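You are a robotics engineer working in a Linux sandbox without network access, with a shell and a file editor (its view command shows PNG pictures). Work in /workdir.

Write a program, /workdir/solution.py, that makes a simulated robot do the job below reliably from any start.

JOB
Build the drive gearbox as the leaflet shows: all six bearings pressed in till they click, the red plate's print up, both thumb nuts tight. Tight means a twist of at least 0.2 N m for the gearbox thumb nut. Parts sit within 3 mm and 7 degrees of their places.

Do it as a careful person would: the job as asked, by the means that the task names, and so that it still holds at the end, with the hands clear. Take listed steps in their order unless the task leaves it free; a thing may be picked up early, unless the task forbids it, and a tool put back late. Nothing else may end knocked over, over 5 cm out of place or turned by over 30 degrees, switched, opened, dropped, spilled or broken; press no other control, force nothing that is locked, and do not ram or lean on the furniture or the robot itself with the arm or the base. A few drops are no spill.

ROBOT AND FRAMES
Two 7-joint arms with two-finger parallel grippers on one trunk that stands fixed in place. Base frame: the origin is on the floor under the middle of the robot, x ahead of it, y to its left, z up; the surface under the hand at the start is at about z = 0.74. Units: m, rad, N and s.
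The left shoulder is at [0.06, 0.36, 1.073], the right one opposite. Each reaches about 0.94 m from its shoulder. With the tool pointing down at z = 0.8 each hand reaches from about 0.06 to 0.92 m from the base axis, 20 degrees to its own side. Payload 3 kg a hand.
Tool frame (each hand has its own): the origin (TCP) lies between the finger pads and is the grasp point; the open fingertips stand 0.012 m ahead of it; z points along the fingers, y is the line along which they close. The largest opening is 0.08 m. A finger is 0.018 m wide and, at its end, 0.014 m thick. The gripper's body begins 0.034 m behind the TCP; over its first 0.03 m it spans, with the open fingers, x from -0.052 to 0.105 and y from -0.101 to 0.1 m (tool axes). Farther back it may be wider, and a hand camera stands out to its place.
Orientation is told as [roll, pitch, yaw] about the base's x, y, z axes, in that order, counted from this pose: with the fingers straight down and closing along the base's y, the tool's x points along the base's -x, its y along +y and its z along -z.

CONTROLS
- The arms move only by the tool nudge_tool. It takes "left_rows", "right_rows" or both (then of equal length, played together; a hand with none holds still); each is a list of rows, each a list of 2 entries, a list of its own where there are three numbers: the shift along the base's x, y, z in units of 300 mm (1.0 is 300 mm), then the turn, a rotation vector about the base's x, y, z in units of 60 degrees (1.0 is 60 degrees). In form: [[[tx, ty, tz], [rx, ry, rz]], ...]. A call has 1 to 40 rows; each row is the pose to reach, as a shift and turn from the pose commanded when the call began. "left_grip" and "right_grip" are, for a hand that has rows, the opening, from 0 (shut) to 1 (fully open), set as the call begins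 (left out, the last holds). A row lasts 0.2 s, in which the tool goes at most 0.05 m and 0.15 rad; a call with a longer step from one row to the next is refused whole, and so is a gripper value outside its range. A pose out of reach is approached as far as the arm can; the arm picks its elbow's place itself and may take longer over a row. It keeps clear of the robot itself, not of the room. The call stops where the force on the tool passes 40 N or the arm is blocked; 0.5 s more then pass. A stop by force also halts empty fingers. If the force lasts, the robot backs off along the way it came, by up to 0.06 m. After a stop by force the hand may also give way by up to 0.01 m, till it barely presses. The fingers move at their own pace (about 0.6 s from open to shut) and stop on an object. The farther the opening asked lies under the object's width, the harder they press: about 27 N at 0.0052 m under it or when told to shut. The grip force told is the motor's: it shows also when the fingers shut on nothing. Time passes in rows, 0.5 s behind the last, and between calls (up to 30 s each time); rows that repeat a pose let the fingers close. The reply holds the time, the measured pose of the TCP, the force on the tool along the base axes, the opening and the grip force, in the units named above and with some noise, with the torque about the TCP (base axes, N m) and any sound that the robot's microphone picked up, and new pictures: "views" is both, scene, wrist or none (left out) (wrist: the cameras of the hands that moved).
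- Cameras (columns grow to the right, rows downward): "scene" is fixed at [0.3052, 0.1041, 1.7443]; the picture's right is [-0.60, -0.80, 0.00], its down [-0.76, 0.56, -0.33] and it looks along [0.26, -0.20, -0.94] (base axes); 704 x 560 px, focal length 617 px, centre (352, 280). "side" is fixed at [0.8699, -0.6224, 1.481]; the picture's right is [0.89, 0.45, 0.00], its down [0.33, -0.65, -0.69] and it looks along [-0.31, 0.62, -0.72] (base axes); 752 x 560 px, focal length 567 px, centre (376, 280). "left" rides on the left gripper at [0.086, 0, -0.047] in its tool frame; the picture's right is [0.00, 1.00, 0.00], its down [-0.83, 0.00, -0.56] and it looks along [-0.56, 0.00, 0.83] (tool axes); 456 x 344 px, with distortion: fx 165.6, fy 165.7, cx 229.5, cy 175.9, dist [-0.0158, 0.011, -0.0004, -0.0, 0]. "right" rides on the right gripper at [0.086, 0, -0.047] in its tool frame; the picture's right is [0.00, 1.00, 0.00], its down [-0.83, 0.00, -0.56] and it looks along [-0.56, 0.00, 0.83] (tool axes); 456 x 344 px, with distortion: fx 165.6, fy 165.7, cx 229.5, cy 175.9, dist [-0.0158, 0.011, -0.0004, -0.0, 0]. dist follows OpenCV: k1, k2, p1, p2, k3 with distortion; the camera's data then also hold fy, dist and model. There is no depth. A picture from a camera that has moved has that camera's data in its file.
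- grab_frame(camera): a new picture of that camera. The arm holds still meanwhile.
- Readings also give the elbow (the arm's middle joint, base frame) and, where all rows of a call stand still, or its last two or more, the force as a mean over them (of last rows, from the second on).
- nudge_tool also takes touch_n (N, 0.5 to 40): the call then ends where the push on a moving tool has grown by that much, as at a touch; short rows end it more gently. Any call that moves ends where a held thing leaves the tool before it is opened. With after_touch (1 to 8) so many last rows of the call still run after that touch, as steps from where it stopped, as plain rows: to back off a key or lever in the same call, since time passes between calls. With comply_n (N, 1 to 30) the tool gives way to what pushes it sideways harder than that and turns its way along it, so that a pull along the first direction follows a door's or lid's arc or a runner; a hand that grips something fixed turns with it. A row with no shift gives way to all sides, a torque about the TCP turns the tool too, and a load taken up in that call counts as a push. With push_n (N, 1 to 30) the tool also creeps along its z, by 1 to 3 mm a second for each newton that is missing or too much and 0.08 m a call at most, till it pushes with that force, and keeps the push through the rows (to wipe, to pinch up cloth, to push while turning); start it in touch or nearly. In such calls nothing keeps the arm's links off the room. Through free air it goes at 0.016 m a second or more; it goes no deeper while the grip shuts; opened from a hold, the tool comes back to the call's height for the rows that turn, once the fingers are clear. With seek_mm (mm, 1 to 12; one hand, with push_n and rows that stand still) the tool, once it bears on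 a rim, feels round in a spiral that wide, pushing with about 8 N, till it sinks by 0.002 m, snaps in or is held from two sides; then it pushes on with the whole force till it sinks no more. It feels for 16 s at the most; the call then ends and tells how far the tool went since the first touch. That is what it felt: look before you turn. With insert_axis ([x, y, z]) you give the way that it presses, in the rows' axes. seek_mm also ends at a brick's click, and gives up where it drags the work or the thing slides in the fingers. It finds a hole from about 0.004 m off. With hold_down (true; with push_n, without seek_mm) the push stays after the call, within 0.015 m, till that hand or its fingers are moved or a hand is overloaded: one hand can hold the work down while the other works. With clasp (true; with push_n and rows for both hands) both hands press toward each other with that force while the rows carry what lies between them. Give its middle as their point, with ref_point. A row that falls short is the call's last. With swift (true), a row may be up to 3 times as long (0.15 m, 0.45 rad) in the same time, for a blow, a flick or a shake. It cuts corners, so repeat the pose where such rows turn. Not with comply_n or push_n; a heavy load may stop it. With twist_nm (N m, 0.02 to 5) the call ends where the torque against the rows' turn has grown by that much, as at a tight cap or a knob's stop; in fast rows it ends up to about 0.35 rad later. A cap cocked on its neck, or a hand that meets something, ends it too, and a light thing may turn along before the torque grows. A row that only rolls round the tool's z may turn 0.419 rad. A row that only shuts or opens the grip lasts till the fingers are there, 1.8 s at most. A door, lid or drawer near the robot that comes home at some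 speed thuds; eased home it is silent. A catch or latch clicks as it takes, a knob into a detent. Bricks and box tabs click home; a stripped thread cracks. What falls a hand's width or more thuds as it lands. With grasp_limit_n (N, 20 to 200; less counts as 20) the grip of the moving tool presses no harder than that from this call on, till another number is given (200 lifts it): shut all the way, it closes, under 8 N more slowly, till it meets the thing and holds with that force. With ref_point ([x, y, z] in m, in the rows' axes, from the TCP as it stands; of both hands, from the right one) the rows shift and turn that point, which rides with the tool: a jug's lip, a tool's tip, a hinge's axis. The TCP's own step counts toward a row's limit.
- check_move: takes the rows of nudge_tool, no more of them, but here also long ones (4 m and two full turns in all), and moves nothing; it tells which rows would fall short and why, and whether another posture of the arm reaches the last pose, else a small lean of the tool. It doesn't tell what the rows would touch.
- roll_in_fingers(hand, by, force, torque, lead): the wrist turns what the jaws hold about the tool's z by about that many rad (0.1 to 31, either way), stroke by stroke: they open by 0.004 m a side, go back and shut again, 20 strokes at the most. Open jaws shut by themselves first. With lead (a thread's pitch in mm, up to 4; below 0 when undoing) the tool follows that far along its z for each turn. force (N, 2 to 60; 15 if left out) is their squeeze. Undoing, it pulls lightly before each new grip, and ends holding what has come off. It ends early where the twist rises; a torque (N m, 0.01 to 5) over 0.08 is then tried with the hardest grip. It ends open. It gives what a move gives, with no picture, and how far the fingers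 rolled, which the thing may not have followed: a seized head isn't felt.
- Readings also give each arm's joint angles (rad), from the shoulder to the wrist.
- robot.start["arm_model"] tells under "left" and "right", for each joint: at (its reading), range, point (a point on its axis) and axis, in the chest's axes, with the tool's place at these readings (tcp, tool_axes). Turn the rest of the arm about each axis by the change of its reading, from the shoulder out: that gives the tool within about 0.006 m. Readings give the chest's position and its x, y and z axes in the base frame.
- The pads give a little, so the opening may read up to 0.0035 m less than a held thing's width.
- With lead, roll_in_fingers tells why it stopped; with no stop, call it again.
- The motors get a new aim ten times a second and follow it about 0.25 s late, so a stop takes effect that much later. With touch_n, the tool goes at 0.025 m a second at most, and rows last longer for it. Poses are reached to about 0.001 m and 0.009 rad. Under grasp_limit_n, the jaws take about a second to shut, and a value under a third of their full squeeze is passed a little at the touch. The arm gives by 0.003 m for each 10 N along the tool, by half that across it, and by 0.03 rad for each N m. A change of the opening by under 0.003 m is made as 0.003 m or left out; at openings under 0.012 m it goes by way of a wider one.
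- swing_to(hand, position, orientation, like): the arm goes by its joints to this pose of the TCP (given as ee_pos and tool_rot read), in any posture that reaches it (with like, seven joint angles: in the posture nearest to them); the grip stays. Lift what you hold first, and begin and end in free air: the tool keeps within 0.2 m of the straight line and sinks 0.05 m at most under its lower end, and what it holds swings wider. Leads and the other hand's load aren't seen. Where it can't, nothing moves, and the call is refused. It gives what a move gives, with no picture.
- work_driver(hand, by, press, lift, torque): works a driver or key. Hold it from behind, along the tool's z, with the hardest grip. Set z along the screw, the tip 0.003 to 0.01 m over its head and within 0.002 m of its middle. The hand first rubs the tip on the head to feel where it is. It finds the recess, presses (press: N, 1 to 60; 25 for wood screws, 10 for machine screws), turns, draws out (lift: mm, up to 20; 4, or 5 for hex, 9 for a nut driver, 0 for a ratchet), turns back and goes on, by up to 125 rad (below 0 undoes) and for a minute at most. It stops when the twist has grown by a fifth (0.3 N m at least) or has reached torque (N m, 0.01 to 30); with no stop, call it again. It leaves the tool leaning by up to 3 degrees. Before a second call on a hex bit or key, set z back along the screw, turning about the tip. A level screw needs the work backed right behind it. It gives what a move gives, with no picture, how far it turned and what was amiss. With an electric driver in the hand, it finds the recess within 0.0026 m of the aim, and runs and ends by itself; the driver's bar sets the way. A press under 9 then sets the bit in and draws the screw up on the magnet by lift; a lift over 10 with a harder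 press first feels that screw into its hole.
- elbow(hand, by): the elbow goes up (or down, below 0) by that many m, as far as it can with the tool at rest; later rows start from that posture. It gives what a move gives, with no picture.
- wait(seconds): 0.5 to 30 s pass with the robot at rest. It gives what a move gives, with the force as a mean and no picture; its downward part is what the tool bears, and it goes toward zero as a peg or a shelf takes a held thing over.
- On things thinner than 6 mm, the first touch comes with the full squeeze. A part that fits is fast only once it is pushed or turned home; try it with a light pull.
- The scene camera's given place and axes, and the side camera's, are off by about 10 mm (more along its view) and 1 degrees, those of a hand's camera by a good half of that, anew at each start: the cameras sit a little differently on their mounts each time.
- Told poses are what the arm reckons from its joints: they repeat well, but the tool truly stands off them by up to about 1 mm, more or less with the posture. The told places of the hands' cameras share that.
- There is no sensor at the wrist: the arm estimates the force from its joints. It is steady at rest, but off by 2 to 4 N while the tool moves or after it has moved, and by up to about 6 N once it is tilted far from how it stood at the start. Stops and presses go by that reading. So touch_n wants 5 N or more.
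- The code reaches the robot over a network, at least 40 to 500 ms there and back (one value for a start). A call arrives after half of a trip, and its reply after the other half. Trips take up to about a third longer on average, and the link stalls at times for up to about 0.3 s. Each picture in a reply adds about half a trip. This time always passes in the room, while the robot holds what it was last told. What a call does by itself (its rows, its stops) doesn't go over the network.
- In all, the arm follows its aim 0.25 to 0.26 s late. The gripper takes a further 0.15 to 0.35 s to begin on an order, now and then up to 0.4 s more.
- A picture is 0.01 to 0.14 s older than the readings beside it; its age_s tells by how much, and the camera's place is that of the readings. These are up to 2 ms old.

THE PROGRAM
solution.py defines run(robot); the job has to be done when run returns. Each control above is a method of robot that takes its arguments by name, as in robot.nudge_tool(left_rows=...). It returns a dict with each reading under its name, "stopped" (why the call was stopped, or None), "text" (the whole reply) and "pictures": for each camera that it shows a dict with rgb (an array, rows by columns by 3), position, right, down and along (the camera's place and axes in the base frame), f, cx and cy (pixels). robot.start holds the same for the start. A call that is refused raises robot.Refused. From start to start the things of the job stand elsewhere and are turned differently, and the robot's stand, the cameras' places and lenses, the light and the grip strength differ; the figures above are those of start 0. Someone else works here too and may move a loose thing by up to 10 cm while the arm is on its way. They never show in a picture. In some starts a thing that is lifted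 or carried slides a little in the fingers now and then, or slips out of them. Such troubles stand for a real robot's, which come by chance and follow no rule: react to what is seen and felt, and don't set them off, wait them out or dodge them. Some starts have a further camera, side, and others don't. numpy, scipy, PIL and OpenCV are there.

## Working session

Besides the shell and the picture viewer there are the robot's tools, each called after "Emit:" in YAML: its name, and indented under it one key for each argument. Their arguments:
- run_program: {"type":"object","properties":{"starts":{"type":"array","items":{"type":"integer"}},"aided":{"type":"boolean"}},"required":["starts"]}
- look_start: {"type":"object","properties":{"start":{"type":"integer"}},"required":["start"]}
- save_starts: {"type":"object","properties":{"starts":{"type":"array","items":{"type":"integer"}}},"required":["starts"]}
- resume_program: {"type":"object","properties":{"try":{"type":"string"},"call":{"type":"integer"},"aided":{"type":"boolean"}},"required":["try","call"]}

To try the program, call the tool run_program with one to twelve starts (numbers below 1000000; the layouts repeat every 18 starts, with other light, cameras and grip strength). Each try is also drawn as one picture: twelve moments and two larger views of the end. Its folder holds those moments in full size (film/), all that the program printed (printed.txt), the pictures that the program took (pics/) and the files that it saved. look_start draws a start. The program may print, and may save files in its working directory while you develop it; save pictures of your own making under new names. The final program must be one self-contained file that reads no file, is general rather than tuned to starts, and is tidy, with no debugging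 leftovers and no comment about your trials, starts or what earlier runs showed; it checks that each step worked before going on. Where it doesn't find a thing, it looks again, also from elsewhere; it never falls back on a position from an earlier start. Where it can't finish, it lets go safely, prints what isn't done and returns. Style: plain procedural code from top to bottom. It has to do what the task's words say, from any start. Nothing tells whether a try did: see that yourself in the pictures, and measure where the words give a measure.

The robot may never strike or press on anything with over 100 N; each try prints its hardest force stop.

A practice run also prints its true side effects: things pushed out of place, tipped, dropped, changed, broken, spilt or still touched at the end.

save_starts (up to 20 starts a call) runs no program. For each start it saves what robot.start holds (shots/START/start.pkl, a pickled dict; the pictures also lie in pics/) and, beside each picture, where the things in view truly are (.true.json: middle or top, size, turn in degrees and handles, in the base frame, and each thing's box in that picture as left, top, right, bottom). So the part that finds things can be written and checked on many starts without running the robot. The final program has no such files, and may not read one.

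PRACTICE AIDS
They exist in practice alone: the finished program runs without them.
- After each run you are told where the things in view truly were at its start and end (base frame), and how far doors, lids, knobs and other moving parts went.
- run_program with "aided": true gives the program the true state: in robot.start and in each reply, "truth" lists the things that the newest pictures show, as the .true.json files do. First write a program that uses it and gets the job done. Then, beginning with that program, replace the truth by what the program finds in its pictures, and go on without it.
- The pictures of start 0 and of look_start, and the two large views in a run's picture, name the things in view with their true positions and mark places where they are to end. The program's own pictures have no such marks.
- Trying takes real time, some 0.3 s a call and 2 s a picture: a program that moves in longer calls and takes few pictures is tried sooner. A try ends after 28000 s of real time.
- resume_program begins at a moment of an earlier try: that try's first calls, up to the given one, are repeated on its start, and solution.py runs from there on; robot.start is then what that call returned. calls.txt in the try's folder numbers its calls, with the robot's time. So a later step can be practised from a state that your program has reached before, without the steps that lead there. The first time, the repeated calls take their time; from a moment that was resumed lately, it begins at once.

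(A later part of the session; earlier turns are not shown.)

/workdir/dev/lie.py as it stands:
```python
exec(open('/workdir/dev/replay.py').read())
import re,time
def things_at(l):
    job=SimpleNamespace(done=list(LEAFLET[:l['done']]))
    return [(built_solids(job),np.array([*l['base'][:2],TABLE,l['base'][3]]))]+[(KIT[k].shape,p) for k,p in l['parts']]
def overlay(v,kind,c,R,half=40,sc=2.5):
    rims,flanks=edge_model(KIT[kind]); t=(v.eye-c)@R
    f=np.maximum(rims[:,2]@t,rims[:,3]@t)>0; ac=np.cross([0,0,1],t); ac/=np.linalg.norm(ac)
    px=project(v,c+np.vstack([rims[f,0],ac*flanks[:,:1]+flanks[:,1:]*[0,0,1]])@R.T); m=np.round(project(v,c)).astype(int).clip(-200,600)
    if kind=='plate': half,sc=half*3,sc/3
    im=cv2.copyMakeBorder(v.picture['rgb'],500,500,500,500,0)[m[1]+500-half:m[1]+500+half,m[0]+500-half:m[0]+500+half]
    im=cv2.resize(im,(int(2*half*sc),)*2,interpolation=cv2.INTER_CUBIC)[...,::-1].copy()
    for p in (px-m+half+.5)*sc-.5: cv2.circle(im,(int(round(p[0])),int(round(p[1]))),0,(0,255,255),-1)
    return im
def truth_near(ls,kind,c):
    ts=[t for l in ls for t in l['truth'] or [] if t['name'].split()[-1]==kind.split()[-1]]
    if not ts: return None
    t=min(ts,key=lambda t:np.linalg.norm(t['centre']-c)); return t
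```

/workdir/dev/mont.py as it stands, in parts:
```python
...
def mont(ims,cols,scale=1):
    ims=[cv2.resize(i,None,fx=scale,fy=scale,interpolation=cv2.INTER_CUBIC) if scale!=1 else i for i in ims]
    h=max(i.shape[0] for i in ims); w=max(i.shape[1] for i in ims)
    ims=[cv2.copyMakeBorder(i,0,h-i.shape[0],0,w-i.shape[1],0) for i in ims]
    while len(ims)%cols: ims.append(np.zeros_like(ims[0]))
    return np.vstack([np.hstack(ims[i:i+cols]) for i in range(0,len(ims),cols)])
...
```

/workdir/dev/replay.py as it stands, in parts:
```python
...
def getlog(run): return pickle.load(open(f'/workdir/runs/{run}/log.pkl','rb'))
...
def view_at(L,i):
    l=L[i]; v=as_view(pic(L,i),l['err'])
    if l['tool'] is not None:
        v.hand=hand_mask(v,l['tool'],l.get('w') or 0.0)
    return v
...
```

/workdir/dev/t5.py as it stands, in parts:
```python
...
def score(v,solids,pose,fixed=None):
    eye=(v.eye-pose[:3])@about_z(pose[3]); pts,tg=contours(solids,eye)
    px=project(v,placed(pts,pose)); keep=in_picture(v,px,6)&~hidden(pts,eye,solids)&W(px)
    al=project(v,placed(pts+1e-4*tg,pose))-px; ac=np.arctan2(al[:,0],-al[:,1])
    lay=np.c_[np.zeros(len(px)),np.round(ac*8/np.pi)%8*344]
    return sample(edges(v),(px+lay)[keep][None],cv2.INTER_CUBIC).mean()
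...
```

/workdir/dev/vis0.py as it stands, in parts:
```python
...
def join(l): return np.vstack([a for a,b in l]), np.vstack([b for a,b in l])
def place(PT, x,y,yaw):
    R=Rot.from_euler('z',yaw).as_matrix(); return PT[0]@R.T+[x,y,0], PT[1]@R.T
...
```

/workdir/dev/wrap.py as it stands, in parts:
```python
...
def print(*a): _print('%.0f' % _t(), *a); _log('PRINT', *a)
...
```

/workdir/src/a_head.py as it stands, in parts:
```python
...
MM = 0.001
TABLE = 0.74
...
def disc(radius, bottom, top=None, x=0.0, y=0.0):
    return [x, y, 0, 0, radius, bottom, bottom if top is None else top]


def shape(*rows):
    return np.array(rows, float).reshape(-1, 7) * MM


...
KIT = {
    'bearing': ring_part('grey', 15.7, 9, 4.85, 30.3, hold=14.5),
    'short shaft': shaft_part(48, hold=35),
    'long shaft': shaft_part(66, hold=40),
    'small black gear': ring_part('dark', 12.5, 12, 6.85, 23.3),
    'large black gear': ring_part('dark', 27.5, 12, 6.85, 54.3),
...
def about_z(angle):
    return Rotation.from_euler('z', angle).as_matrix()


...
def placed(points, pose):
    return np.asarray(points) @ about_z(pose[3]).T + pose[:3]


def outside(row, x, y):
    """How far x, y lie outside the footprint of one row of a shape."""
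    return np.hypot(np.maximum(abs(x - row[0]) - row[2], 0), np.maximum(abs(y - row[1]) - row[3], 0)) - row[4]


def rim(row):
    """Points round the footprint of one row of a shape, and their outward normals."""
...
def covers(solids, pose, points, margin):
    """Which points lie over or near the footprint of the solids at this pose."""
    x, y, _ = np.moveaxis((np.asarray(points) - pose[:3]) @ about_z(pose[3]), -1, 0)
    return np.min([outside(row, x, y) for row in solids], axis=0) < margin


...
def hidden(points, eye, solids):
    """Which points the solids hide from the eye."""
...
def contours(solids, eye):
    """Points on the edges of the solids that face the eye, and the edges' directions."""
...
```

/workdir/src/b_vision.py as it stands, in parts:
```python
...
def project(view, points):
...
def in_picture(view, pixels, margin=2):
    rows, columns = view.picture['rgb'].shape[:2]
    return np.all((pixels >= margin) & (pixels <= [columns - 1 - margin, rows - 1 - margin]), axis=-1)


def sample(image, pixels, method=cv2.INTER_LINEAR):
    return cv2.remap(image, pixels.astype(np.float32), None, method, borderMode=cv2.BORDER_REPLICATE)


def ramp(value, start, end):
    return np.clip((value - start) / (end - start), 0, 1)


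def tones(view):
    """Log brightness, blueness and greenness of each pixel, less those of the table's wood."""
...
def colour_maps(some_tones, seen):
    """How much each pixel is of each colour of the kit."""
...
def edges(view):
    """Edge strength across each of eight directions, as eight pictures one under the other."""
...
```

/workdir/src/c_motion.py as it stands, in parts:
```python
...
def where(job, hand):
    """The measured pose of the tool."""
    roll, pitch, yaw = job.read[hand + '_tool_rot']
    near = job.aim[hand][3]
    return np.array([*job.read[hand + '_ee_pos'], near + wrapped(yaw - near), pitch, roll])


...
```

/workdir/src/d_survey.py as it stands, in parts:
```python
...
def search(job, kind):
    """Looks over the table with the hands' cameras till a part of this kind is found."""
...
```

```bash
cd /workdir && grep -h -E "CARRIED|LOST" runs/022_start20[1-8]/out.txt | grep LOST | cut -c1-220 | head -40
```

```text
 190.7    LOST large bronze gear stopped in row 17 (right hand): the held thing left the tool [ 420.5 -280.9  777.  -180.     4.     9. ]
 259.3    LOST nut the nut is not between the fingers [ 523.6 -123.2  756.9   -5.     5.     0. ]
 330.9    LOST spacer stopped in row 9 (right hand): the held thing left the tool; [ 656.7 -150.1  823.5  305.     1.    -2. ]
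 776.6    LOST bearing stopped in row 9 (left hand): the held thing left the tool;  [  389.4  -251.    775.9 -1332.      6.     -2. ]
1047.4    LOST nut stopped in row 8 (left hand): the held thing left the tool;  [ 596.6  196.7  807.8 -705.     4.     2. ]
 353.4    LOST standoff stopped in row 15 (left hand): the held thing left the tool; [ 734.5  134.9  835.8 1073.    -5.     2. ]
 514.1    LOST small bronze gear stopped in row 6 (right hand): the held thing left the tool; [435.3 185.8 772.8 155.    0.   -5. ]
 594.3    LOST standoff stopped in row 10 (left hand): the held thing left the tool; [  434.5   113.7   816.7 -2656.      7.      2. ]
 636.6    LOST large bronze gear stopped in row 8 (right hand): the held thing left the tool; [ 423.2 -124.8  782.6   63.     0.    -4. ]
 726.6    LOST nut stopped in row 8 (left hand): the held thing left the tool;  [501.4 232.2 785.3 674.    0.   -9. ]
 964.6    LOST long shaft no long shaft where it was seen [ 580.5  159.8  852.8 -814.     5.     3. ]
 199.8    LOST long shaft stopped in row 14 (left hand): the held thing left the tool; [595.1  61.6 805.8 -26.   -4.   -2. ]
 442.9    LOST small black gear stopped in row 28 (right hand): the held thing left the tool [ 413.4  144.   799.  -274.     4.    -7. ]
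 515.3    LOST short shaft stopped in row 8 (left hand): the held thing left the tool;  [636.8 129.6 794.1 286.   -3.   -2. ]
 975.6    LOST nut stopped in row 15 (left hand): the held thing left the tool; [ 396.5  228.1  800.1 -677.     4.    -2. ]
 210.3    LOST long shaft stopped in row 29 (left hand): the held thing left the tool; [ 519.2 -297.7  806.3 -913.     2.    -2. ]
 305.1    LOST spacer the spacer is not between the fingers [526.5 -69.1 754.9 586.    2.   -5. ]
 393.8    LOST bearing stopped in row 18 (left hand): the held thing left the tool; [390.7  78.4 776.2 361.    4.    0. ]
 528.6    LOST short shaft stopped in row 22 (right hand): the held thing left the tool [ 354.3 -272.   792.6 -932.     0.     3. ]
 757.5    LOST bearing stopped in row 5 (right hand): the held thing left the tool; [  438.6  -266.2   825.7 -1142.     -2.      5. ]
 916.5    LOST standoff stopped in row 14 (left hand): the held thing left the tool; [ 625.7 -111.4  807.9  -31.     3.     3. ]
1152.3    LOST small bronze gear stopped in row 7 (right hand): the held thing left the tool; [318.3 122.9 773.1 670.   -2.   -1. ]
 126.2    LOST standoff no standoff where it was seen [ 648.7  143.4  830.1 1237.     3.     2. ]
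 599.8    LOST long shaft stopped in row 17 (left hand): the held thing left the tool; [ 688.   290.5  802.2 -312.    -2.     2. ]
 852.6    LOST small bronze gear stopped in row 8 (left hand): the held thing left the tool;  [  494.4    18.9   801.  -1614.      2.     -9. ]
 908.1    LOST short shaft stopped in row 20 (left hand): the held thing left the tool; [ 650.4  366.3  796.5 -246.    -3.     4. ]
1008.5    LOST large bronze gear stopped in row 13 (right hand): the held thing left the tool [ 740.5 -219.9  776.  -794.     2.     3. ]
```

```bash
cd /workdir && time python dev/t19.py 2>&1 | cut -c1-200
```

```text
201 31 large bronze gear 1.08 [ 429.8 -273.5  746.7] tilt 2 head -61 | (array([ 2.2,  0.5, -0.7]), 0, 117.0) 5.5s
201 42 nut 1.10 [503.5 -49.  748. ] tilt 177 head 83 | None 6.3s
201 55 spacer 1.17 [ 673.7 -187.7  746.7] tilt 1 head -107 | (array([1.3, 0.7, 0.3]), 0, -121.0) 6.1s
204 111 bearing 0.87 [ 448.6 -195.7  744.9] tilt 5 head -161 | (array([-1.6, -0.3,  0.1]), 0, -24.0) 6.6s
204 152 nut 1.13 [556.7 212.6 747.8] tilt 179 head -9 | None 6.5s
205 48 standoff 1.19 [755.  131.7 748.4] tilt 92 head 61 | (array([ 0. , -0.7, -0.4]), 90, -29.0) 7.0s
205 68 small bronze gear 1.20 [500.2 183.4 747.4] tilt 2 head 73 | (array([ 2.8,  0.6, -1.4]), 0, -8.0) 5.7s
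205 81 standoff 1.11 [416.1 111.9 755.2] tilt 178 head -82 | (array([-0.1, -0.9, -0.2]), 0, -27.0) 6.7s
205 90 large bronze gear 1.14 [ 437.1 -173.3  747.2] tilt 2 head -52 | (array([ 1.9, -0.7, -1.2]), 0, -132.0) 6.5s
205 105 nut 0.98 [535.6 184.  752.9] tilt 98 head -179 | None 6.8s
205 139 long shaft 0.81 [480.1  62.  776.4] tilt 56 head 23 | (array([141.9,  57. , -12.4]), 0, 107.0) 10.0s
206 31 long shaft 0.69 [536.5   1.5 760.1] tilt 85 head -62 | (array([114.5,  80.5, -14.1]), 90, -38.0) 10.7s
206 64 small black gear 0.96 [411.3 103.5 746.2] tilt 1 head 81 | (array([-1.3,  0.5, -0.2]), 0, 173.0) 5.7s
206 76 short shaft 0.91 [524.7  44.7 771.6] tilt 57 head 80 | (array([126.3,  37.3, -25.6]), 90, -38.0) 9.1s
206 143 nut 1.20 [367.1 209.8 748.5] tilt 179 head -9 | None 5.6s
207 33 long shaft 0.77 [ 421.4 -263.   764.9] tilt 77 head -2 | (array([ 49.6, -59. , -18.9]), 90, 45.0) 10.1s
207 48 spacer 1.13 [ 450.  -101.8  747.4] tilt 4 head 30 | (array([ 2. , -0.2, -0.4]), 0, -60.0) 6.2s
207 62 bearing 0.84 [355.5   3.9 745. ] tilt 1 head 39 | (array([237.5, -74.9,  -0. ]), 0, -164.0) 5.9s
207 83 short shaft 0.86 [ 379.8 -237.3  752.2] tilt 85 head -89 | (array([-3.8,  1.3, -6.2]), 90, 6.0) 9.4s
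207 120 bearing 0.73 [ 481.6 -243.6  756. ] tilt 175 head -174 | (array([111.4, 172.6, -11. ]), 0, -164.0) 5.4s
207 147 standoff 1.01 [642.5 -72.  755.2] tilt 178 head -64 | (array([ 1.5, -0. , -0.2]), 0, -25.0) 6.3s
207 187 small bronze gear 1.16 [353.2 156.2 746.6] tilt 2 head 118 | (array([-0.2,  2.8, -0.6]), 0, -108.0) 5.4s
208 23 standoff 1.06 [577.2 190.9 754.8] tilt 179 head 157 | (array([-1.2, -1.9,  0.2]), 0, 178.0) 6.6s
208 83 long shaft 0.54 [578.5 196.1 773.7] tilt 6 head 108 | (array([-98.5,  24.9,  -9.7]), 0, 41.0) 11.3s
208 122 small bronze gear 1.08 [470.9  29.9 746.8] tilt 6 head -64 | (array([ 0.1, -0.9, -0.8]), 0, 139.0) 5.8s
208 132 short shaft 0.59 [715.3 360.4 764. ] tilt 179 head 72 | (array([-0.3,  0.6, -0. ]), 0, -12.0) 9.3s
208 147 large bronze gear 1.05 [ 740.  -214.3  746.9] tilt 3 head 4 | (array([ 0. , -1.7, -0.9]), 0, 83.0) 5.5s
real	3m13.705s
user	3m15.781s
sys	0m9.958s
```

View /workdir/v/a.png

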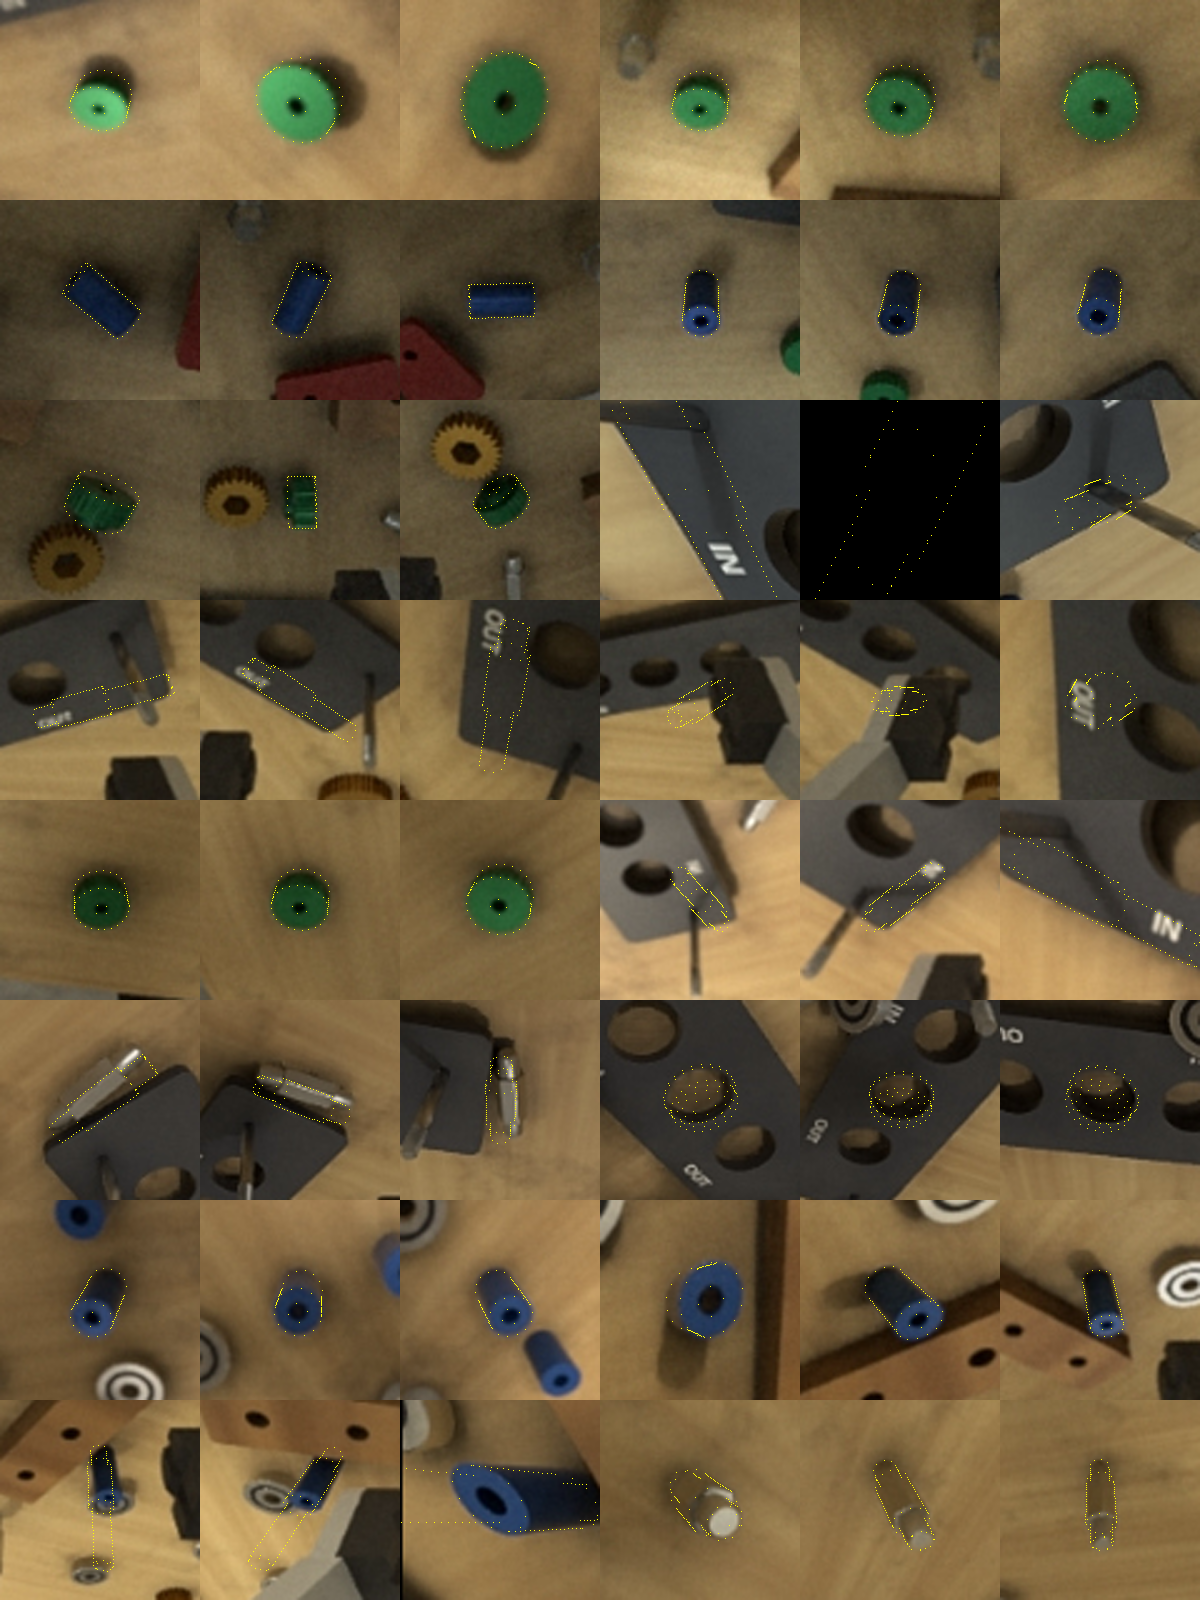

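```bash
cd /workdir && cat > dev/t20.py <<'E'
exec(open('/workdir/dev/lie.py').read())
ims=[]
for s,first,kind in ((206,31,'long shaft'),(206,76,'short shaft'),(207,33,'long shaft'),(207,83,'short shaft'),(208,83,'long shaft'),(208,132,'short shaft')):
    L=getlog(f'022_start{s}')
    idx=[i for i in range(first+1,first+5) if L[i]['cam']!='scene' and L[i]['held'] is None]
    l=L[idx[0]]
    ts={t['name']:t for i in idx+[first+5] for t in L[i]['truth'] or [] if 'shaft' in t['name']}
    print(s,first,kind,l['tool'][:3]*1e3)
    for t in ts.values(): print('   ',t['name'],np.array(t['centre'])*1e3,t['tilt'],t['yaw'],t.get('size'))
    t=min([t for t in ts.values() if ('long' in t['name'] or 'output' in t['name'])==('long' in kind)],key=lambda t:np.linalg.norm(t['centre']-l['tool'][:3]))
    row=[]
    for i in idx:
        v=view_at(L,i); m=np.round(project(v,t['centre'])).astype(int).clip(-200,600); half=50
        im=cv2.copyMakeBorder(v.picture['rgb'],500,500,500,500,0)[m[1]+500-half:m[1]+500+half,m[0]+500-half:m[0]+500+half]
        row.append(cv2.resize(im,(250,250),interpolation=cv2.INTER_CUBIC)[...,::-1])
    ims.append(np.hstack((row*2)[:4]))
cv2.imwrite('/workdir/v/a.png',np.vstack(ims))
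E
python dev/t20.py
```

```text
206 31 long shaft [594.9  61.6 850.2]
    short gear shaft [738. 124. 764.] 0 -23.0 [0.015, 0.013, 0.048]
    long gear shaft [651.  82. 746.] 90 -38.0 [0.015, 0.013, 0.066]
206 76 short shaft [636.7 129.7 850.2]
    short gear shaft [692. 128. 764.] 0 -2.0 [0.015, 0.013, 0.048]
    long gear shaft [651.  82. 746.] 90 -38.0 [0.015, 0.013, 0.066]
207 33 long shaft [ 519.3 -298.   850.5]
    short gear shaft [621. 100. 764.] 0 -19.0 [0.015, 0.013, 0.048]
    long gear shaft [ 471. -322.  746.] 90 45.0 [0.015, 0.013, 0.066]
207 83 short shaft [ 354.3 -271.7  849.7]
    short gear shaft [621. 100. 764.] 0 -19.0 [0.015, 0.013, 0.048]
    long gear shaft [ 471. -322.  746.] 90 45.0 [0.015, 0.013, 0.066]
208 83 long shaft [687.7 290.6 849.5]
    short gear shaft [478. -19. 764.] 0 42.0 [0.015, 0.013, 0.048]
    long gear shaft [728. 239. 746.] 90 -112.0 [0.015, 0.013, 0.066]
208 132 short shaft [649.7 366.4 850.6]
    short gear shaft [479. -20. 764.] 0 39.0 [0.015, 0.013, 0.048]
    long gear shaft [728. 239. 746.] 90 -112.0 [0.015, 0.013, 0.066]
```

View /workdir/v/a.png

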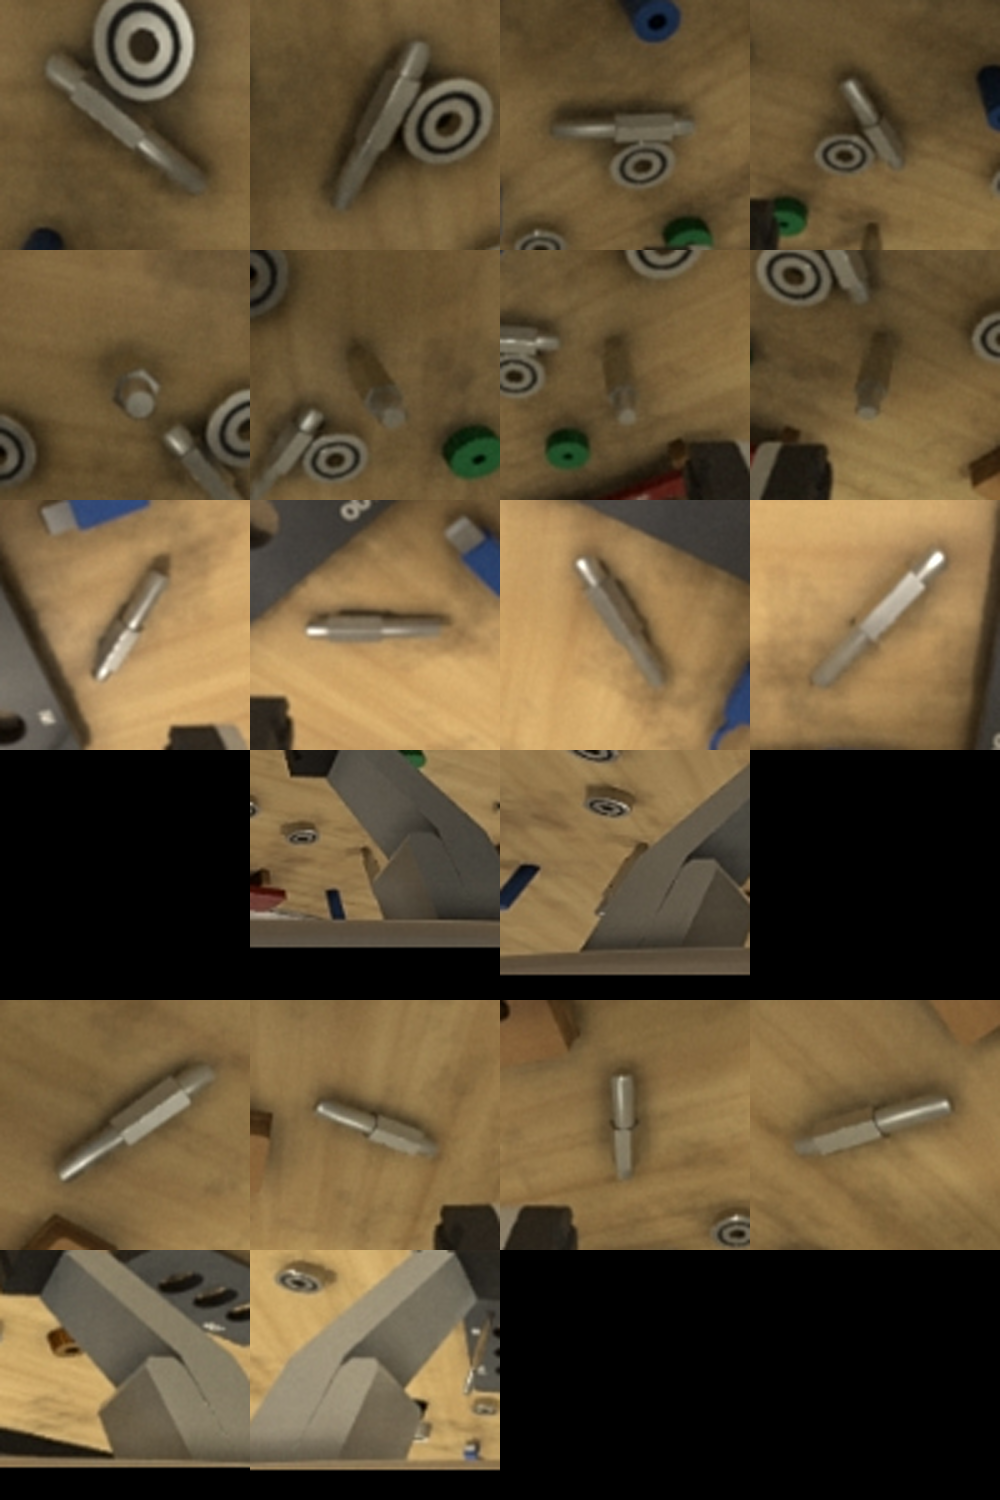

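```bash
cd /workdir && cp -r src dev/src_ctx6 && cat > src/b_wander.py <<'E'


# ---------------------------------------------------------------- seeing a part that has fallen
# Things are pairs of solids and their pose. A lie is the middle of a part and the matrix of its axes.

def part_model(kit):
    """A part about its middle: its rims, the flanks of its outline, and points on its skin.

    A rim point has its direction and the normals of its two faces, a point of the skin its normal.
    """
    solids, rims, skin = kit.shape[kit.shape[:, 6] > kit.shape[:, 5]], [], []
    for row in kit.shape:
        solid, ring = row[6] > row[5], list(zip(*rim(row)))
        for z, up in ((row[6], 1), (row[5] * solid, -1)):
            if not any(other[4] > row[4] and other[5] < z + up * 0.1 * MM < other[6] for other in solids):
                rims += [[*point, z, -normal[1], normal[0], 0, *normal * solid, 0, 0, 0, up]
                         for point, normal in ring[::2 if solid else 3]]
                skin += [[*point - normal * min(2 * MM, row[4] / 4), z, 0, 0, up] for point, normal in ring[::3] if solid]
        for z in np.arange(row[5] + 2 * MM, row[6] - MM, 5 * MM):
            skin += [[*point, z, *normal, 0] for point, normal in ring[::1 + len(ring) // 13]]
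    flanks = [[side * row[4], z - kit.height / 2] for row in solids if row[2] == 0
              for z in np.arange(row[5] + MM, row[6], 1.5 * MM) for side in (-1, 1)]
    rims, skin = np.array(rims, np.float32).reshape(-1, 4, 3), np.array(skin, np.float32).reshape(-1, 2, 3)
    rims[:, 0, 2] -= kit.height / 2
    skin[:, 0, 2] -= kit.height / 2
    return SimpleNamespace(rims=rims, flanks=np.array(flanks, np.float32).reshape(-1, 2),
                           skin=np.random.default_rng(0).permutation(skin))


def evidence(view, colour, things):
    """The edges and the colour in a picture that known things don't explain, and those things' heights."""
    ceiling, labels = np.full(view.hand.shape, TABLE - 0.01, np.float32), np.zeros(view.hand.shape, np.int32)
    explained = np.zeros(view.hand.shape, np.uint8)
    rows = [(row, pose) for solids, pose in things for row in solids]
    slices = [(z + pose[2], label, placed(np.insert(rim(row)[0], 2, z, axis=1), pose))
              for label, (row, pose) in enumerate(rows, 1) for z in np.arange(row[6], row[5], -2 * MM)]
    for z, label, points in sorted(slices, key=lambda piece: piece[0]):
        if ((points - view.eye) @ view.axes[:, 2]).min() > 0.01:
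            outline = cv2.convexHull(project(view, points).round().astype(np.int32))
            cv2.fillConvexPoly(ceiling, outline, z)
            cv2.fillConvexPoly(labels, outline, label)
    for solids, pose in things:
        eye = (view.eye - pose[:3]) @ about_z(pose[3])
        points, _ = contours(solids, eye)
        pixels = project(view, placed(points[~hidden(points, eye, solids)], pose))
        explained[tuple(pixels[in_picture(view, pixels)].round().astype(int).T[::-1])] = 1
    unexplained = 1 - cv2.dilate(explained, np.ones((5, 5)))
    layers = edges(view).reshape(8, *view.hand.shape)
    soft, sharp = (np.vstack([(cv2.GaussianBlur(layer, (0, 0), size) - cv2.GaussianBlur(layer, (0, 0), 2.5 + size))
                              * unexplained for layer in layers]) * gain for size, gain in ((1.5, 2.0), (0.3, 1.0)))
    tint = colour_maps(tones(view), view.hand == 0)[colour]
    labels = np.where(labels > 0, labels, ndimage.maximum_filter(labels, 5))
    for label in np.unique(labels[labels > 0]):
        own = tones(view)[labels == label]
        tint[labels == label] *= ramp(np.linalg.norm(own - np.median(own, axis=0), axis=1), 0.2, 0.4)
    ceiling[view.hand > 0] = ceiling[[0, -1]] = ceiling[:, [0, -1]] = 2
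    return SimpleNamespace(view=view, soft=soft, sharp=sharp, ceiling=ceiling, tint=tint)


def in_sight(sight, points):
    """The pixels of the points, and which of them no known thing hides."""
    pixels = project(sight.view, points)
    return pixels, sample(sight.ceiling, pixels, cv2.INTER_NEAREST) < points[..., 2] + 2 * MM


def colour_support(sights, skin, middles, axes):
    """For each lie of a part, how much of its upper side shows its colour."""
    turned = axes.transpose(0, 2, 1)
    points, normals = middles[:, None] + skin[:, 0] @ turned, skin[:, 1] @ turned
    upper, total, weight = normals[..., 2] > 0.3, 0, 0
    for sight in sights:
        pixels, shown = in_sight(sight, points)
        shown &= upper & ((normals @ (sight.view.eye - middles)[..., None])[..., 0] > 0.03)
        total, weight = total + (sample(sight.tint, pixels) * shown).sum(axis=1), weight + shown.sum(axis=1)
    return total / np.maximum(weight, 0.4 * len(sights) * np.maximum(upper.sum(axis=1), 2))


def edge_support(sights, rims, flanks, middles, axes, sharp):
    """For each lie of a part, how strong the edges are along its contours."""
    turned, total, weight = axes.transpose(0, 2, 1), 0, 0
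    along = np.concatenate([rims[:, 1] @ turned, np.repeat(turned[:, 2:], len(flanks), axis=1)], axis=1)
    for sight in sights:
        toward = (sight.view.eye - middles)[:, None] @ axes
        across = np.cross([0, 0, 1], toward) / np.hypot(toward[..., :1], toward[..., 1:2] + 1e-9)
        sides = across * flanks[:, :1] + flanks[:, 1:] * [0, 0, 1]
        points = middles[:, None] + np.concatenate([rims[:, 0] @ turned, sides @ turned], axis=1)
        pixels, shown = in_sight(sight, points)
        shown[:, :len(rims)] &= np.maximum(toward[:, 0] @ rims[:, 2].T, toward[:, 0] @ rims[:, 3].T) > 0
        dx, dy = np.moveaxis(project(sight.view, points + MM * along) - pixels, -1, 0)
        pixels[..., 1] += np.round(np.arctan2(dx, -dy) * 8 / np.pi) % 8 * len(sight.ceiling)
        total += (sample(sight.sharp if sharp else sight.soft, pixels) * shown).sum(axis=1)
        weight += shown.sum(axis=1)
    return total / np.maximum(weight, 0.25 * len(sights) * (len(rims) + len(flanks)))


def find_lie(views, kind, things, middle, half, place):
    """The likeliest lie of a part within `half` of `middle`, on the table or on known things; and its score.

    `place` is the pose of the part's seat in the gearbox, into which it may have sunk.
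    """
    kit, random, step = KIT[kind], np.random.default_rng(0), 1.5 * MM
    model, sights = part_model(kit), [evidence(view, kit.colour, things) for view in views]
    size = max(kit.shape[:, 2:5].sum(axis=1).max(), kit.height / 2)
    reach = half + size + 0.01
    cells = np.moveaxis(np.mgrid[-reach:reach:step, -reach:reach:step, 0:1][..., 0], 0, -1) + [*middle[:2], 0]
    ground = np.full(cells.shape[:2], TABLE, np.float32)
    for solids, pose in things:
        x, y, _ = np.moveaxis((cells - pose[:3]) @ about_z(pose[3]), -1, 0)
        for row in solids[solids[:, 6] > solids[:, 5]]:
            ground = np.maximum(ground, np.where(outside(row, x, y) < 0, np.float32(pose[2] + row[6]), 0))
    pit = np.where(covers(kit.shape, place, cells, 2 * MM), np.minimum(ground, np.float32(place[2])), ground)
    pit = cv2.erode(pit, np.ones((3, 3)))
    hull = model.rims[model.rims[:, 2].any(axis=1), 0][::3]

    def over(heights, middles, axes):
        points = middles[:, None] + hull @ axes.transpose(0, 2, 1)
        under = sample(heights, (points - cells[0, 0])[..., 1::-1] / step, cv2.INTER_NEAREST)
        return (points[..., 2] - under).min(axis=1)

    def rate(middles, axes, count, sharp):
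        every = 1 + len(model.rims) // count
        edge = edge_support(sights, model.rims[::every], model.flanks[::every | 1], middles, axes, sharp)
        sunk, afloat = ramp(over(pit, middles, axes), -1.5 * MM, -6 * MM), ramp(over(ground, middles, axes), 2 * MM, 0.02)
        return 4 * edge + 0.5 * colour_support(sights, model.skin[:count], middles, axes) - 0.6 * sunk - 0.2 * afloat

    def fallen(spots):
        """Lies at these spots, turned at random and resting on the ground."""
        count = len(spots)
        tilt = np.where(random.random(count) < 0.4, random.uniform(0, np.pi / 2, count),
                        random.choice([0, 0, np.pi / 2, np.pi / 2, np.pi / 2, np.pi], count))
        heading, spin = random.uniform(0, 2 * np.pi, (2, count))
        axes = Rotation.from_euler('ZYZ', np.c_[heading, tilt / (6 if kind == 'plate' else 1), spin]).as_matrix()
        middles = np.c_[spots, np.zeros(count)]
        middles[:, 2] = -over(ground, middles, axes) - random.exponential(2 * MM, count) * (tilt % (np.pi / 2) > 0)
        return middles, axes

    # Lies are drawn at random, then round the best so far, and the best of these climb on.
    seated = place[:3] + np.linspace([0, 0, 0], [0, 0, 0.045], 60) + [0, 0, kit.height / 2]
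    found = [(seated, np.tile(about_z(place[3]), (60, 1, 1)))]
    found[0] += (rate(*found[0], 30, False),)
    spread_out = 1 + int(800 * half ** 2)
    for batch in range(spread_out + 4):
        spots = middle[:2] + random.uniform(-half, half, (6000, 2))
        if batch >= spread_out:
            middles, _, scores = map(np.concatenate, zip(*found))
            spots = random.choice(middles[np.argsort(-scores)[:300], :2], 6000) + random.normal(0, size / 4, (6000, 2))
        middles, axes = fallen(spots)
        best = np.argsort(-colour_support(sights, model.skin[:20], middles, axes) - 0.2 * random.random(6000))[:1000]
        found.append((middles[best], axes[best], rate(middles[best], axes[best], 30, False)))
    middles, axes, scores = map(np.concatenate, zip(*found))
    for keep, children, spread in ((400, 8, 2.5), (200, 10, 2), (100, 12, 1.5), (60, 16, 1.5), (40, 16, 1), (30, 20, 1),
                                   (20, 24, 0.7), (12, 30, 0.5), (8, 40, 0.4), (5, 60, 0.25), (3, 80, 0.15)):
        best = np.argsort(-scores)[:keep]
        noise = random.normal(0, spread * MM, (2, keep, children, 3)) * random.random((2, keep, children, 1))
        noise[:, :, 0] = 0
        middles = (middles[best, None] + noise[0]).reshape(-1, 3)
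        turns = Rotation.from_rotvec(1.5 * noise[1].reshape(-1, 3) / size).as_matrix()
        axes = turns @ np.repeat(axes[best], children, axis=0)
        scores = rate(middles, axes, 200 if spread < 1 else 60, spread <= 1)
        best = scores.reshape(keep, children).argmax(axis=1) + children * np.arange(keep)
        middles, axes, scores = middles[best], axes[best], scores[best]
    return middles[scores.argmax()], axes[scores.argmax()], float(scores.max())
E
sed -i 's/rims,flanks=edge_model(KIT\[kind\]);/m_=part_model(KIT[kind]); rims,flanks=m_.rims,m_.flanks;/' dev/lie.py
cat > dev/t19.py <<'E'
exec(open('/workdir/dev/lie.py').read())
from multiprocessing import Pool
cv2.setNumThreads(1)
def one(s):
    ims=[]; out=[]
    L=getlog(f'022_start{s}'); lines=open(f'/workdir/runs/022_start{s}/out.txt').read().split('\n')
    for k,l in enumerate(lines):
        m=re.search(r'LOST (.*?) (stopped|no |the )',l)
        if not m: continue
        kind=m[1]; first=int(next(re.search(r'# picture (\d+)',x)[1] for x in lines[k:] if '# picture' in x))
        idx=[i for i in range(first+1,first+5) if i<len(L) and L[i]['cam']!='scene' and L[i]['tag']=='install' and L[i]['held'] is None and abs(L[i]['tool'][2]-.85)<.03]
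        if len(idx)<3: continue
        if len(sys.argv)>1 and not re.search(sys.argv[1],kind): continue
        views=[view_at(L,i) for i in idx]; l=L[idx[0]]; t0=time.time()
        c,R,sc=find_lie(views,kind,things_at(l),l['tool'],0.11,np.r_[l['base'][:2],TABLE+.01,l['base'][3]])
        t=truth_near([L[i] for i in idx],kind,c); dt=time.time()-t0
        # a false optimum: the same search with the part found made known
        ext=max(KIT[kind].radius,KIT[kind].height/2)*1e3+3
        c2,R2,sc2=find_lie(views,kind,things_at(l)+[(shape(disc(ext,0,max(2*(c[2]-TABLE)*1e3,14))),np.r_[c[:2],TABLE,0])],l['tool'],0.11,np.r_[l['base'][:2],TABLE+.01,l['base'][3]])
        out.append('%d %d %s %.2f (next %.2f) %s tilt %.0f head %.0f | %s %.1fs'%(s,first,kind,sc,sc2,c*1e3,np.degrees(np.arccos(R[2,2])),np.degrees(np.arctan2(R[1,2],R[0,2])),t and ((np.array(t['centre'])-c)*1e3,t['tilt'],t['yaw']),dt))
        if 'shaft' in kind or kind=='bearing': ims.append(np.hstack([overlay(v,kind,c,R) for v in (views*2)[:3]]))
    return out,ims
res=Pool(2).map(one,(201,204,205,206,207,208),1)
for o,_ in res: print('\n'.join(o))
ims=[i for _,x in res for i in x]
if ims: cv2.imwrite('/workdir/v/a.png',mont(ims,2,1))
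E
OMP_NUM_THREADS=1 python dev/t19.py 'shaft|bearing|black|spacer' 2>&1 | cut -c1-200
```

```text
201 55 spacer 1.21 (next 0.34) [ 673.6 -187.8  746.5] tilt 1 head -43 | (array([1.4, 0.8, 0.5]), 0, -121.0) 3.6s
204 111 bearing 0.90 (next 0.42) [ 448.6 -195.8  744.5] tilt 3 head 178 | (array([-1.6, -0.2,  0.5]), 0, -24.0) 3.1s
205 139 long shaft 0.73 (next 0.48) [605.9 146.5 744.4] tilt 91 head -29 | (array([ 1.1, -0.5,  1.6]), 90, 61.0) 4.7s
206 31 long shaft 0.74 (next 0.38) [650.2  79.3 745.7] tilt 90 head -129 | (array([0.8, 2.7, 0.3]), 90, -38.0) 4.3s
206 64 small black gear 0.94 (next 0.95) [411.2 103.6 745.8] tilt 2 head -77 | (array([-1.2,  0.4,  0.2]), 0, 173.0) 2.8s
206 76 short shaft 0.80 (next 0.56) [690.  125.9 763.3] tilt 179 head -162 | (array([2. , 2.1, 0.7]), 0, -2.0) 3.8s
207 33 long shaft 0.69 (next 0.66) [ 472.2 -320.1  746.9] tilt 91 head -45 | (array([-1.2, -1.9, -0.9]), 90, 45.0) 4.1s
207 48 spacer 1.20 (next 0.55) [ 450.3 -101.6  747.1] tilt 1 head 9 | (array([ 1.7, -0.4, -0.1]), 0, -60.0) 3.1s
207 62 bearing 0.90 (next 0.45) [355.5   4.  745. ] tilt 1 head 67 | (array([237.5, -75. ,  -0. ]), 0, -164.0) 3.0s
207 83 short shaft 0.83 (next 0.78) [ 462.  -319.5  751.3] tilt 87 head 136 | (array([ 9. , -2.5, -5.3]), 90, 45.0) 3.5s
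207 120 bearing 0.64 (next 0.64) [ 436.2 -283.   753.4] tilt 73 head -96 | (array([156.8, 212. ,  -8.4]), 0, -164.0) 2.8s
208 83 long shaft 0.74 (next 0.79) [727.8 238.1 745.7] tilt 90 head 157 | (array([0.2, 0.9, 0.3]), 90, -112.0) 4.3s
208 132 short shaft 0.80 (next 0.61) [715.3 360.5 764.1] tilt 1 head -117 | (array([-0.3,  0.5, -0.1]), 0, -12.0) 3.6s
```

View /workdir/v/a.png

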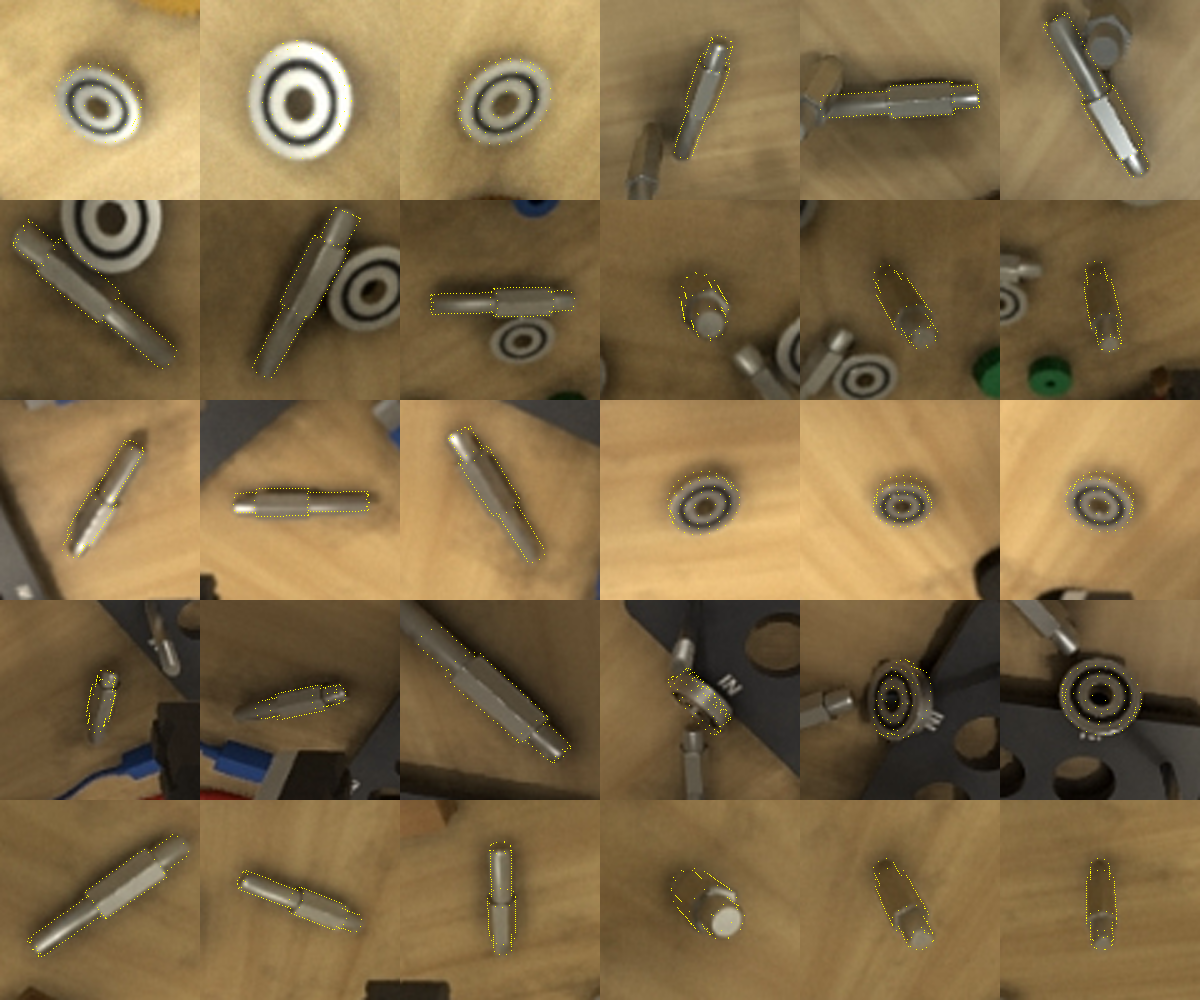

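```bash
cd /workdir
for s in 200 203 209; do grep -h "height_error" runs/022_start$s/out.txt | awk '{printf "%s ", $NF}'; echo; done; grep -h -A12 "> press_bearing" runs/022_start203/out.txt | grep -v "^--" | cut -c1-170 | sed -n 1,24p; grep -n -E "PRINT" runs/022_start202/out.txt | cut -c1-150 | head -20
```

```text
9.92e-05 0.0002604 0.0007279 1.554e-05 0.01258 0.002392 -0.0003532 0.001587 0.002822 0.001847 0.003 0.002626 0.00096 0.0009442 0.0001399 5.44e-05 -3.178e-05 0.000782 0.0007567 
1.31e-05 0.0001682 0.0001898 -0.0002772 9.338e-05 0.00142 0.000398 0.001368 0.001331 0.0009709 0.003293 0.001128 0.000613 6.819e-05 9.238e-05 0.0001208 1.682e-05 3.882e-05 0.0009156 
0.000157 0.000206 0.0002026 -0.0003736 0.0001243 0.002149 0.001015 0.001843 0.001956 0.001449 0.00248 0.001487 0.001297 0.0006567 0.0001342 0.0001247 0.0001134 0.001243 0.0006553 
 119.7    > press_bearing bearing@IN
 119.7      . l 1  [589.8 108.7 781.1] [   0.   -5. -787.] F [-2.3 -0.8 -2.3] T-0.05 w39.4 g0 q [ 0.1 -0.2 -0.2] 
 120.7      . l 2  [589.8 108.7 781.1] [   0.   -5. -787.] F [-2.2 -0.6 -2.6] T-0.05 w0.0 g28 q [ 0.1 -0.2 -0.2] 
 122.2      . l 2  [590.3 108.7 775. ] [   0.   -5. -787.] F [-0.8  0.2  0.7] T-0.12 w0.0 g28 q [ 0.1 -0.2 -0.2] 
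 123.3      . l 6 {'touch_n': 7} [589.9 108.3 770.1] [   0.   -4. -787.] F [-2.1 -0.2 -0.2] T-0.02 w0.0 g28 q [ 0.1 -0.2 -0.2] ['stopped in row 6 (']
 125.6      . l 8 {'touch_n': 40} [590.  108.3 769.9] [   0.   -5. -787.] F [-8.6  3.2 16.9] T-0.01 w0.0 g28 q [ 0.1 -0.2 -0.2] 
 127.9      . l 4 {'touch_n': 40} [590.  108.3 769.8] [   0.   -5. -787.] F [-10.3   4.1  21.5] T-0.01 w0.0 g28 q [ 0.1 -0.2 -0.2] 
 129.4      . l 4 {'touch_n': 40} [590.  108.5 769.1] [   0.   -2. -789.] F [-10.3   4.6  23.2] T-0.06 w0.0 g28 q [ 0.1 -0.2 -0.2] ['heard: snap']
 130.9      . l 5  [589.8 108.7 774.4] [   0.   -5. -787.] F [-0.9  0.5 -1.3] T-0.07 w0.0 g28 q [ 0.1 -0.2 -0.2] 
 132.7    < press_bearing True
 132.7    . l 6  [589.9 108.6 830. ] [   0.   -5. -787.] F [-1.   0.4 -0.2] T-0.16 w0.0 g28 q [ 0.2 -0.1 -0.2] 
 134.6    # picture 22 left call 73
 134.6    = align (0.5897 0.06838 0.74 -1.571) (0.007 0.007 0 0.04667) -> ([  589.6    68.5   740.  -1571.4] 0.3084)
 159.5    > press_bearing bearing@MID
 159.5      . l 1  [589.6  68.  781.2] [    0.     0. -1843.] F [-1.7 -1.  -1.6] T0.00 w39.4 g0 q [ 0.4 -0.4 -1. ] 
 160.4      . l 2  [589.6  68.  781. ] [    0.     0. -1843.] F [-1.4 -1.  -1.6] T-0.01 w0.0 g25 q [ 0.4 -0.4 -1. ] 
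 161.9      . l 2  [589.4  67.8 774.1] [    0.     0. -1843.] F [-1.3  0.9  0.7] T-0.08 w0.0 g25 q [ 0.4 -0.4 -1. ] 
 163.1      . l 6 {'touch_n': 7} [589.7  67.8 769.9] [    0.     0. -1843.] F [-0.2 -0.2  0.7] T-0.09 w0.0 g25 q [ 0.4 -0.5 -1. ] ['stopped in row 6 (']
 164.9      . l 8 {'touch_n': 40} [589.8  67.8 769.7] [    2.     0. -1843.] F [-7.2  3.8 18. ] T-0.08 w0.0 g25 q [ 0.4 -0.5 -1. ] 
 167.2      . l 4 {'touch_n': 40} [589.8  67.8 769.6] [    2.     2. -1843.] F [-8.8  4.9 22.5] T-0.09 w0.0 g24 q [ 0.4 -0.5 -1. ] 
 168.7      . l 4 {'touch_n': 40} [589.9  67.8 768.9] [    0.     0. -1843.] F [-9.6  5.6 25.2] T-0.03 w0.0 g25 q [ 0.4 -0.5 -1. ] ['heard: snap']
 170.2      . l 5  [589.7  67.8 774.9] [    0.     0. -1843.] F [-0.6 -0.2 -0.8] T0.02 w0.0 g25 q [ 0.4 -0.4 -1. ] 
 172.0    < press_bearing True
 172.0    . l 6  [589.9  68.1 829.7] [    0.     0. -1843.] F [-1.3 -0.8  0. ] T0.03 w0.0 g25 q [ 0.4 -0.4 -1.1] 
155: 118.4  PRINT Step 1: stopped in row 5 (left hand): the held thing left the tool; the commanded pose is now the measured one.
193: 163.2  PRINT Step 1: stopped in row 27 (right hand): the held thing left the tool; the commanded pose is now the measured one.
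257: 227.3  PRINT Step 1: stopped in row 2 (right hand): the force on the tool passed its limit at 40 N (the readings are from after the stop); the co
414: 413.5  PRINT Step 1: the bearing does not go on at IN.
574: 622.0  PRINT Step 1: the bearing does not go on at IN.
745: 844.1  PRINT Step 1: the bearing does not go on at IN.
891:1035.6  PRINT Step 1: the bearing does not go on at IN.
929:1088.3  PRINT Step 1: stopped in row 22 (right hand): the held thing left the tool; the commanded pose is now the measured one.
1058:1248.0  PRINT Step 1: the bearing does not go on at IN.
1079:1275.0  PRINT Not done: bearing at IN.
1080:1275.0  PRINT Not done: bearing at MID.
1081:1275.0  PRINT Not done: bearing at OUT.
1082:1275.0  PRINT Not done: short shaft at IN.
1083:1275.0  PRINT Not done: short shaft at MID.
1084:1275.0  PRINT Not done: long shaft at OUT.
1085:1275.0  PRINT Not done: small black gear at IN.
1086:1275.0  PRINT Not done: large black gear at MID.
1087:1275.0  PRINT Not done: spacer at OUT.
1088:1275.0  PRINT Not done: spacer at IN.
1089:1275.0  PRINT Not done: small bronze gear at MID.
```

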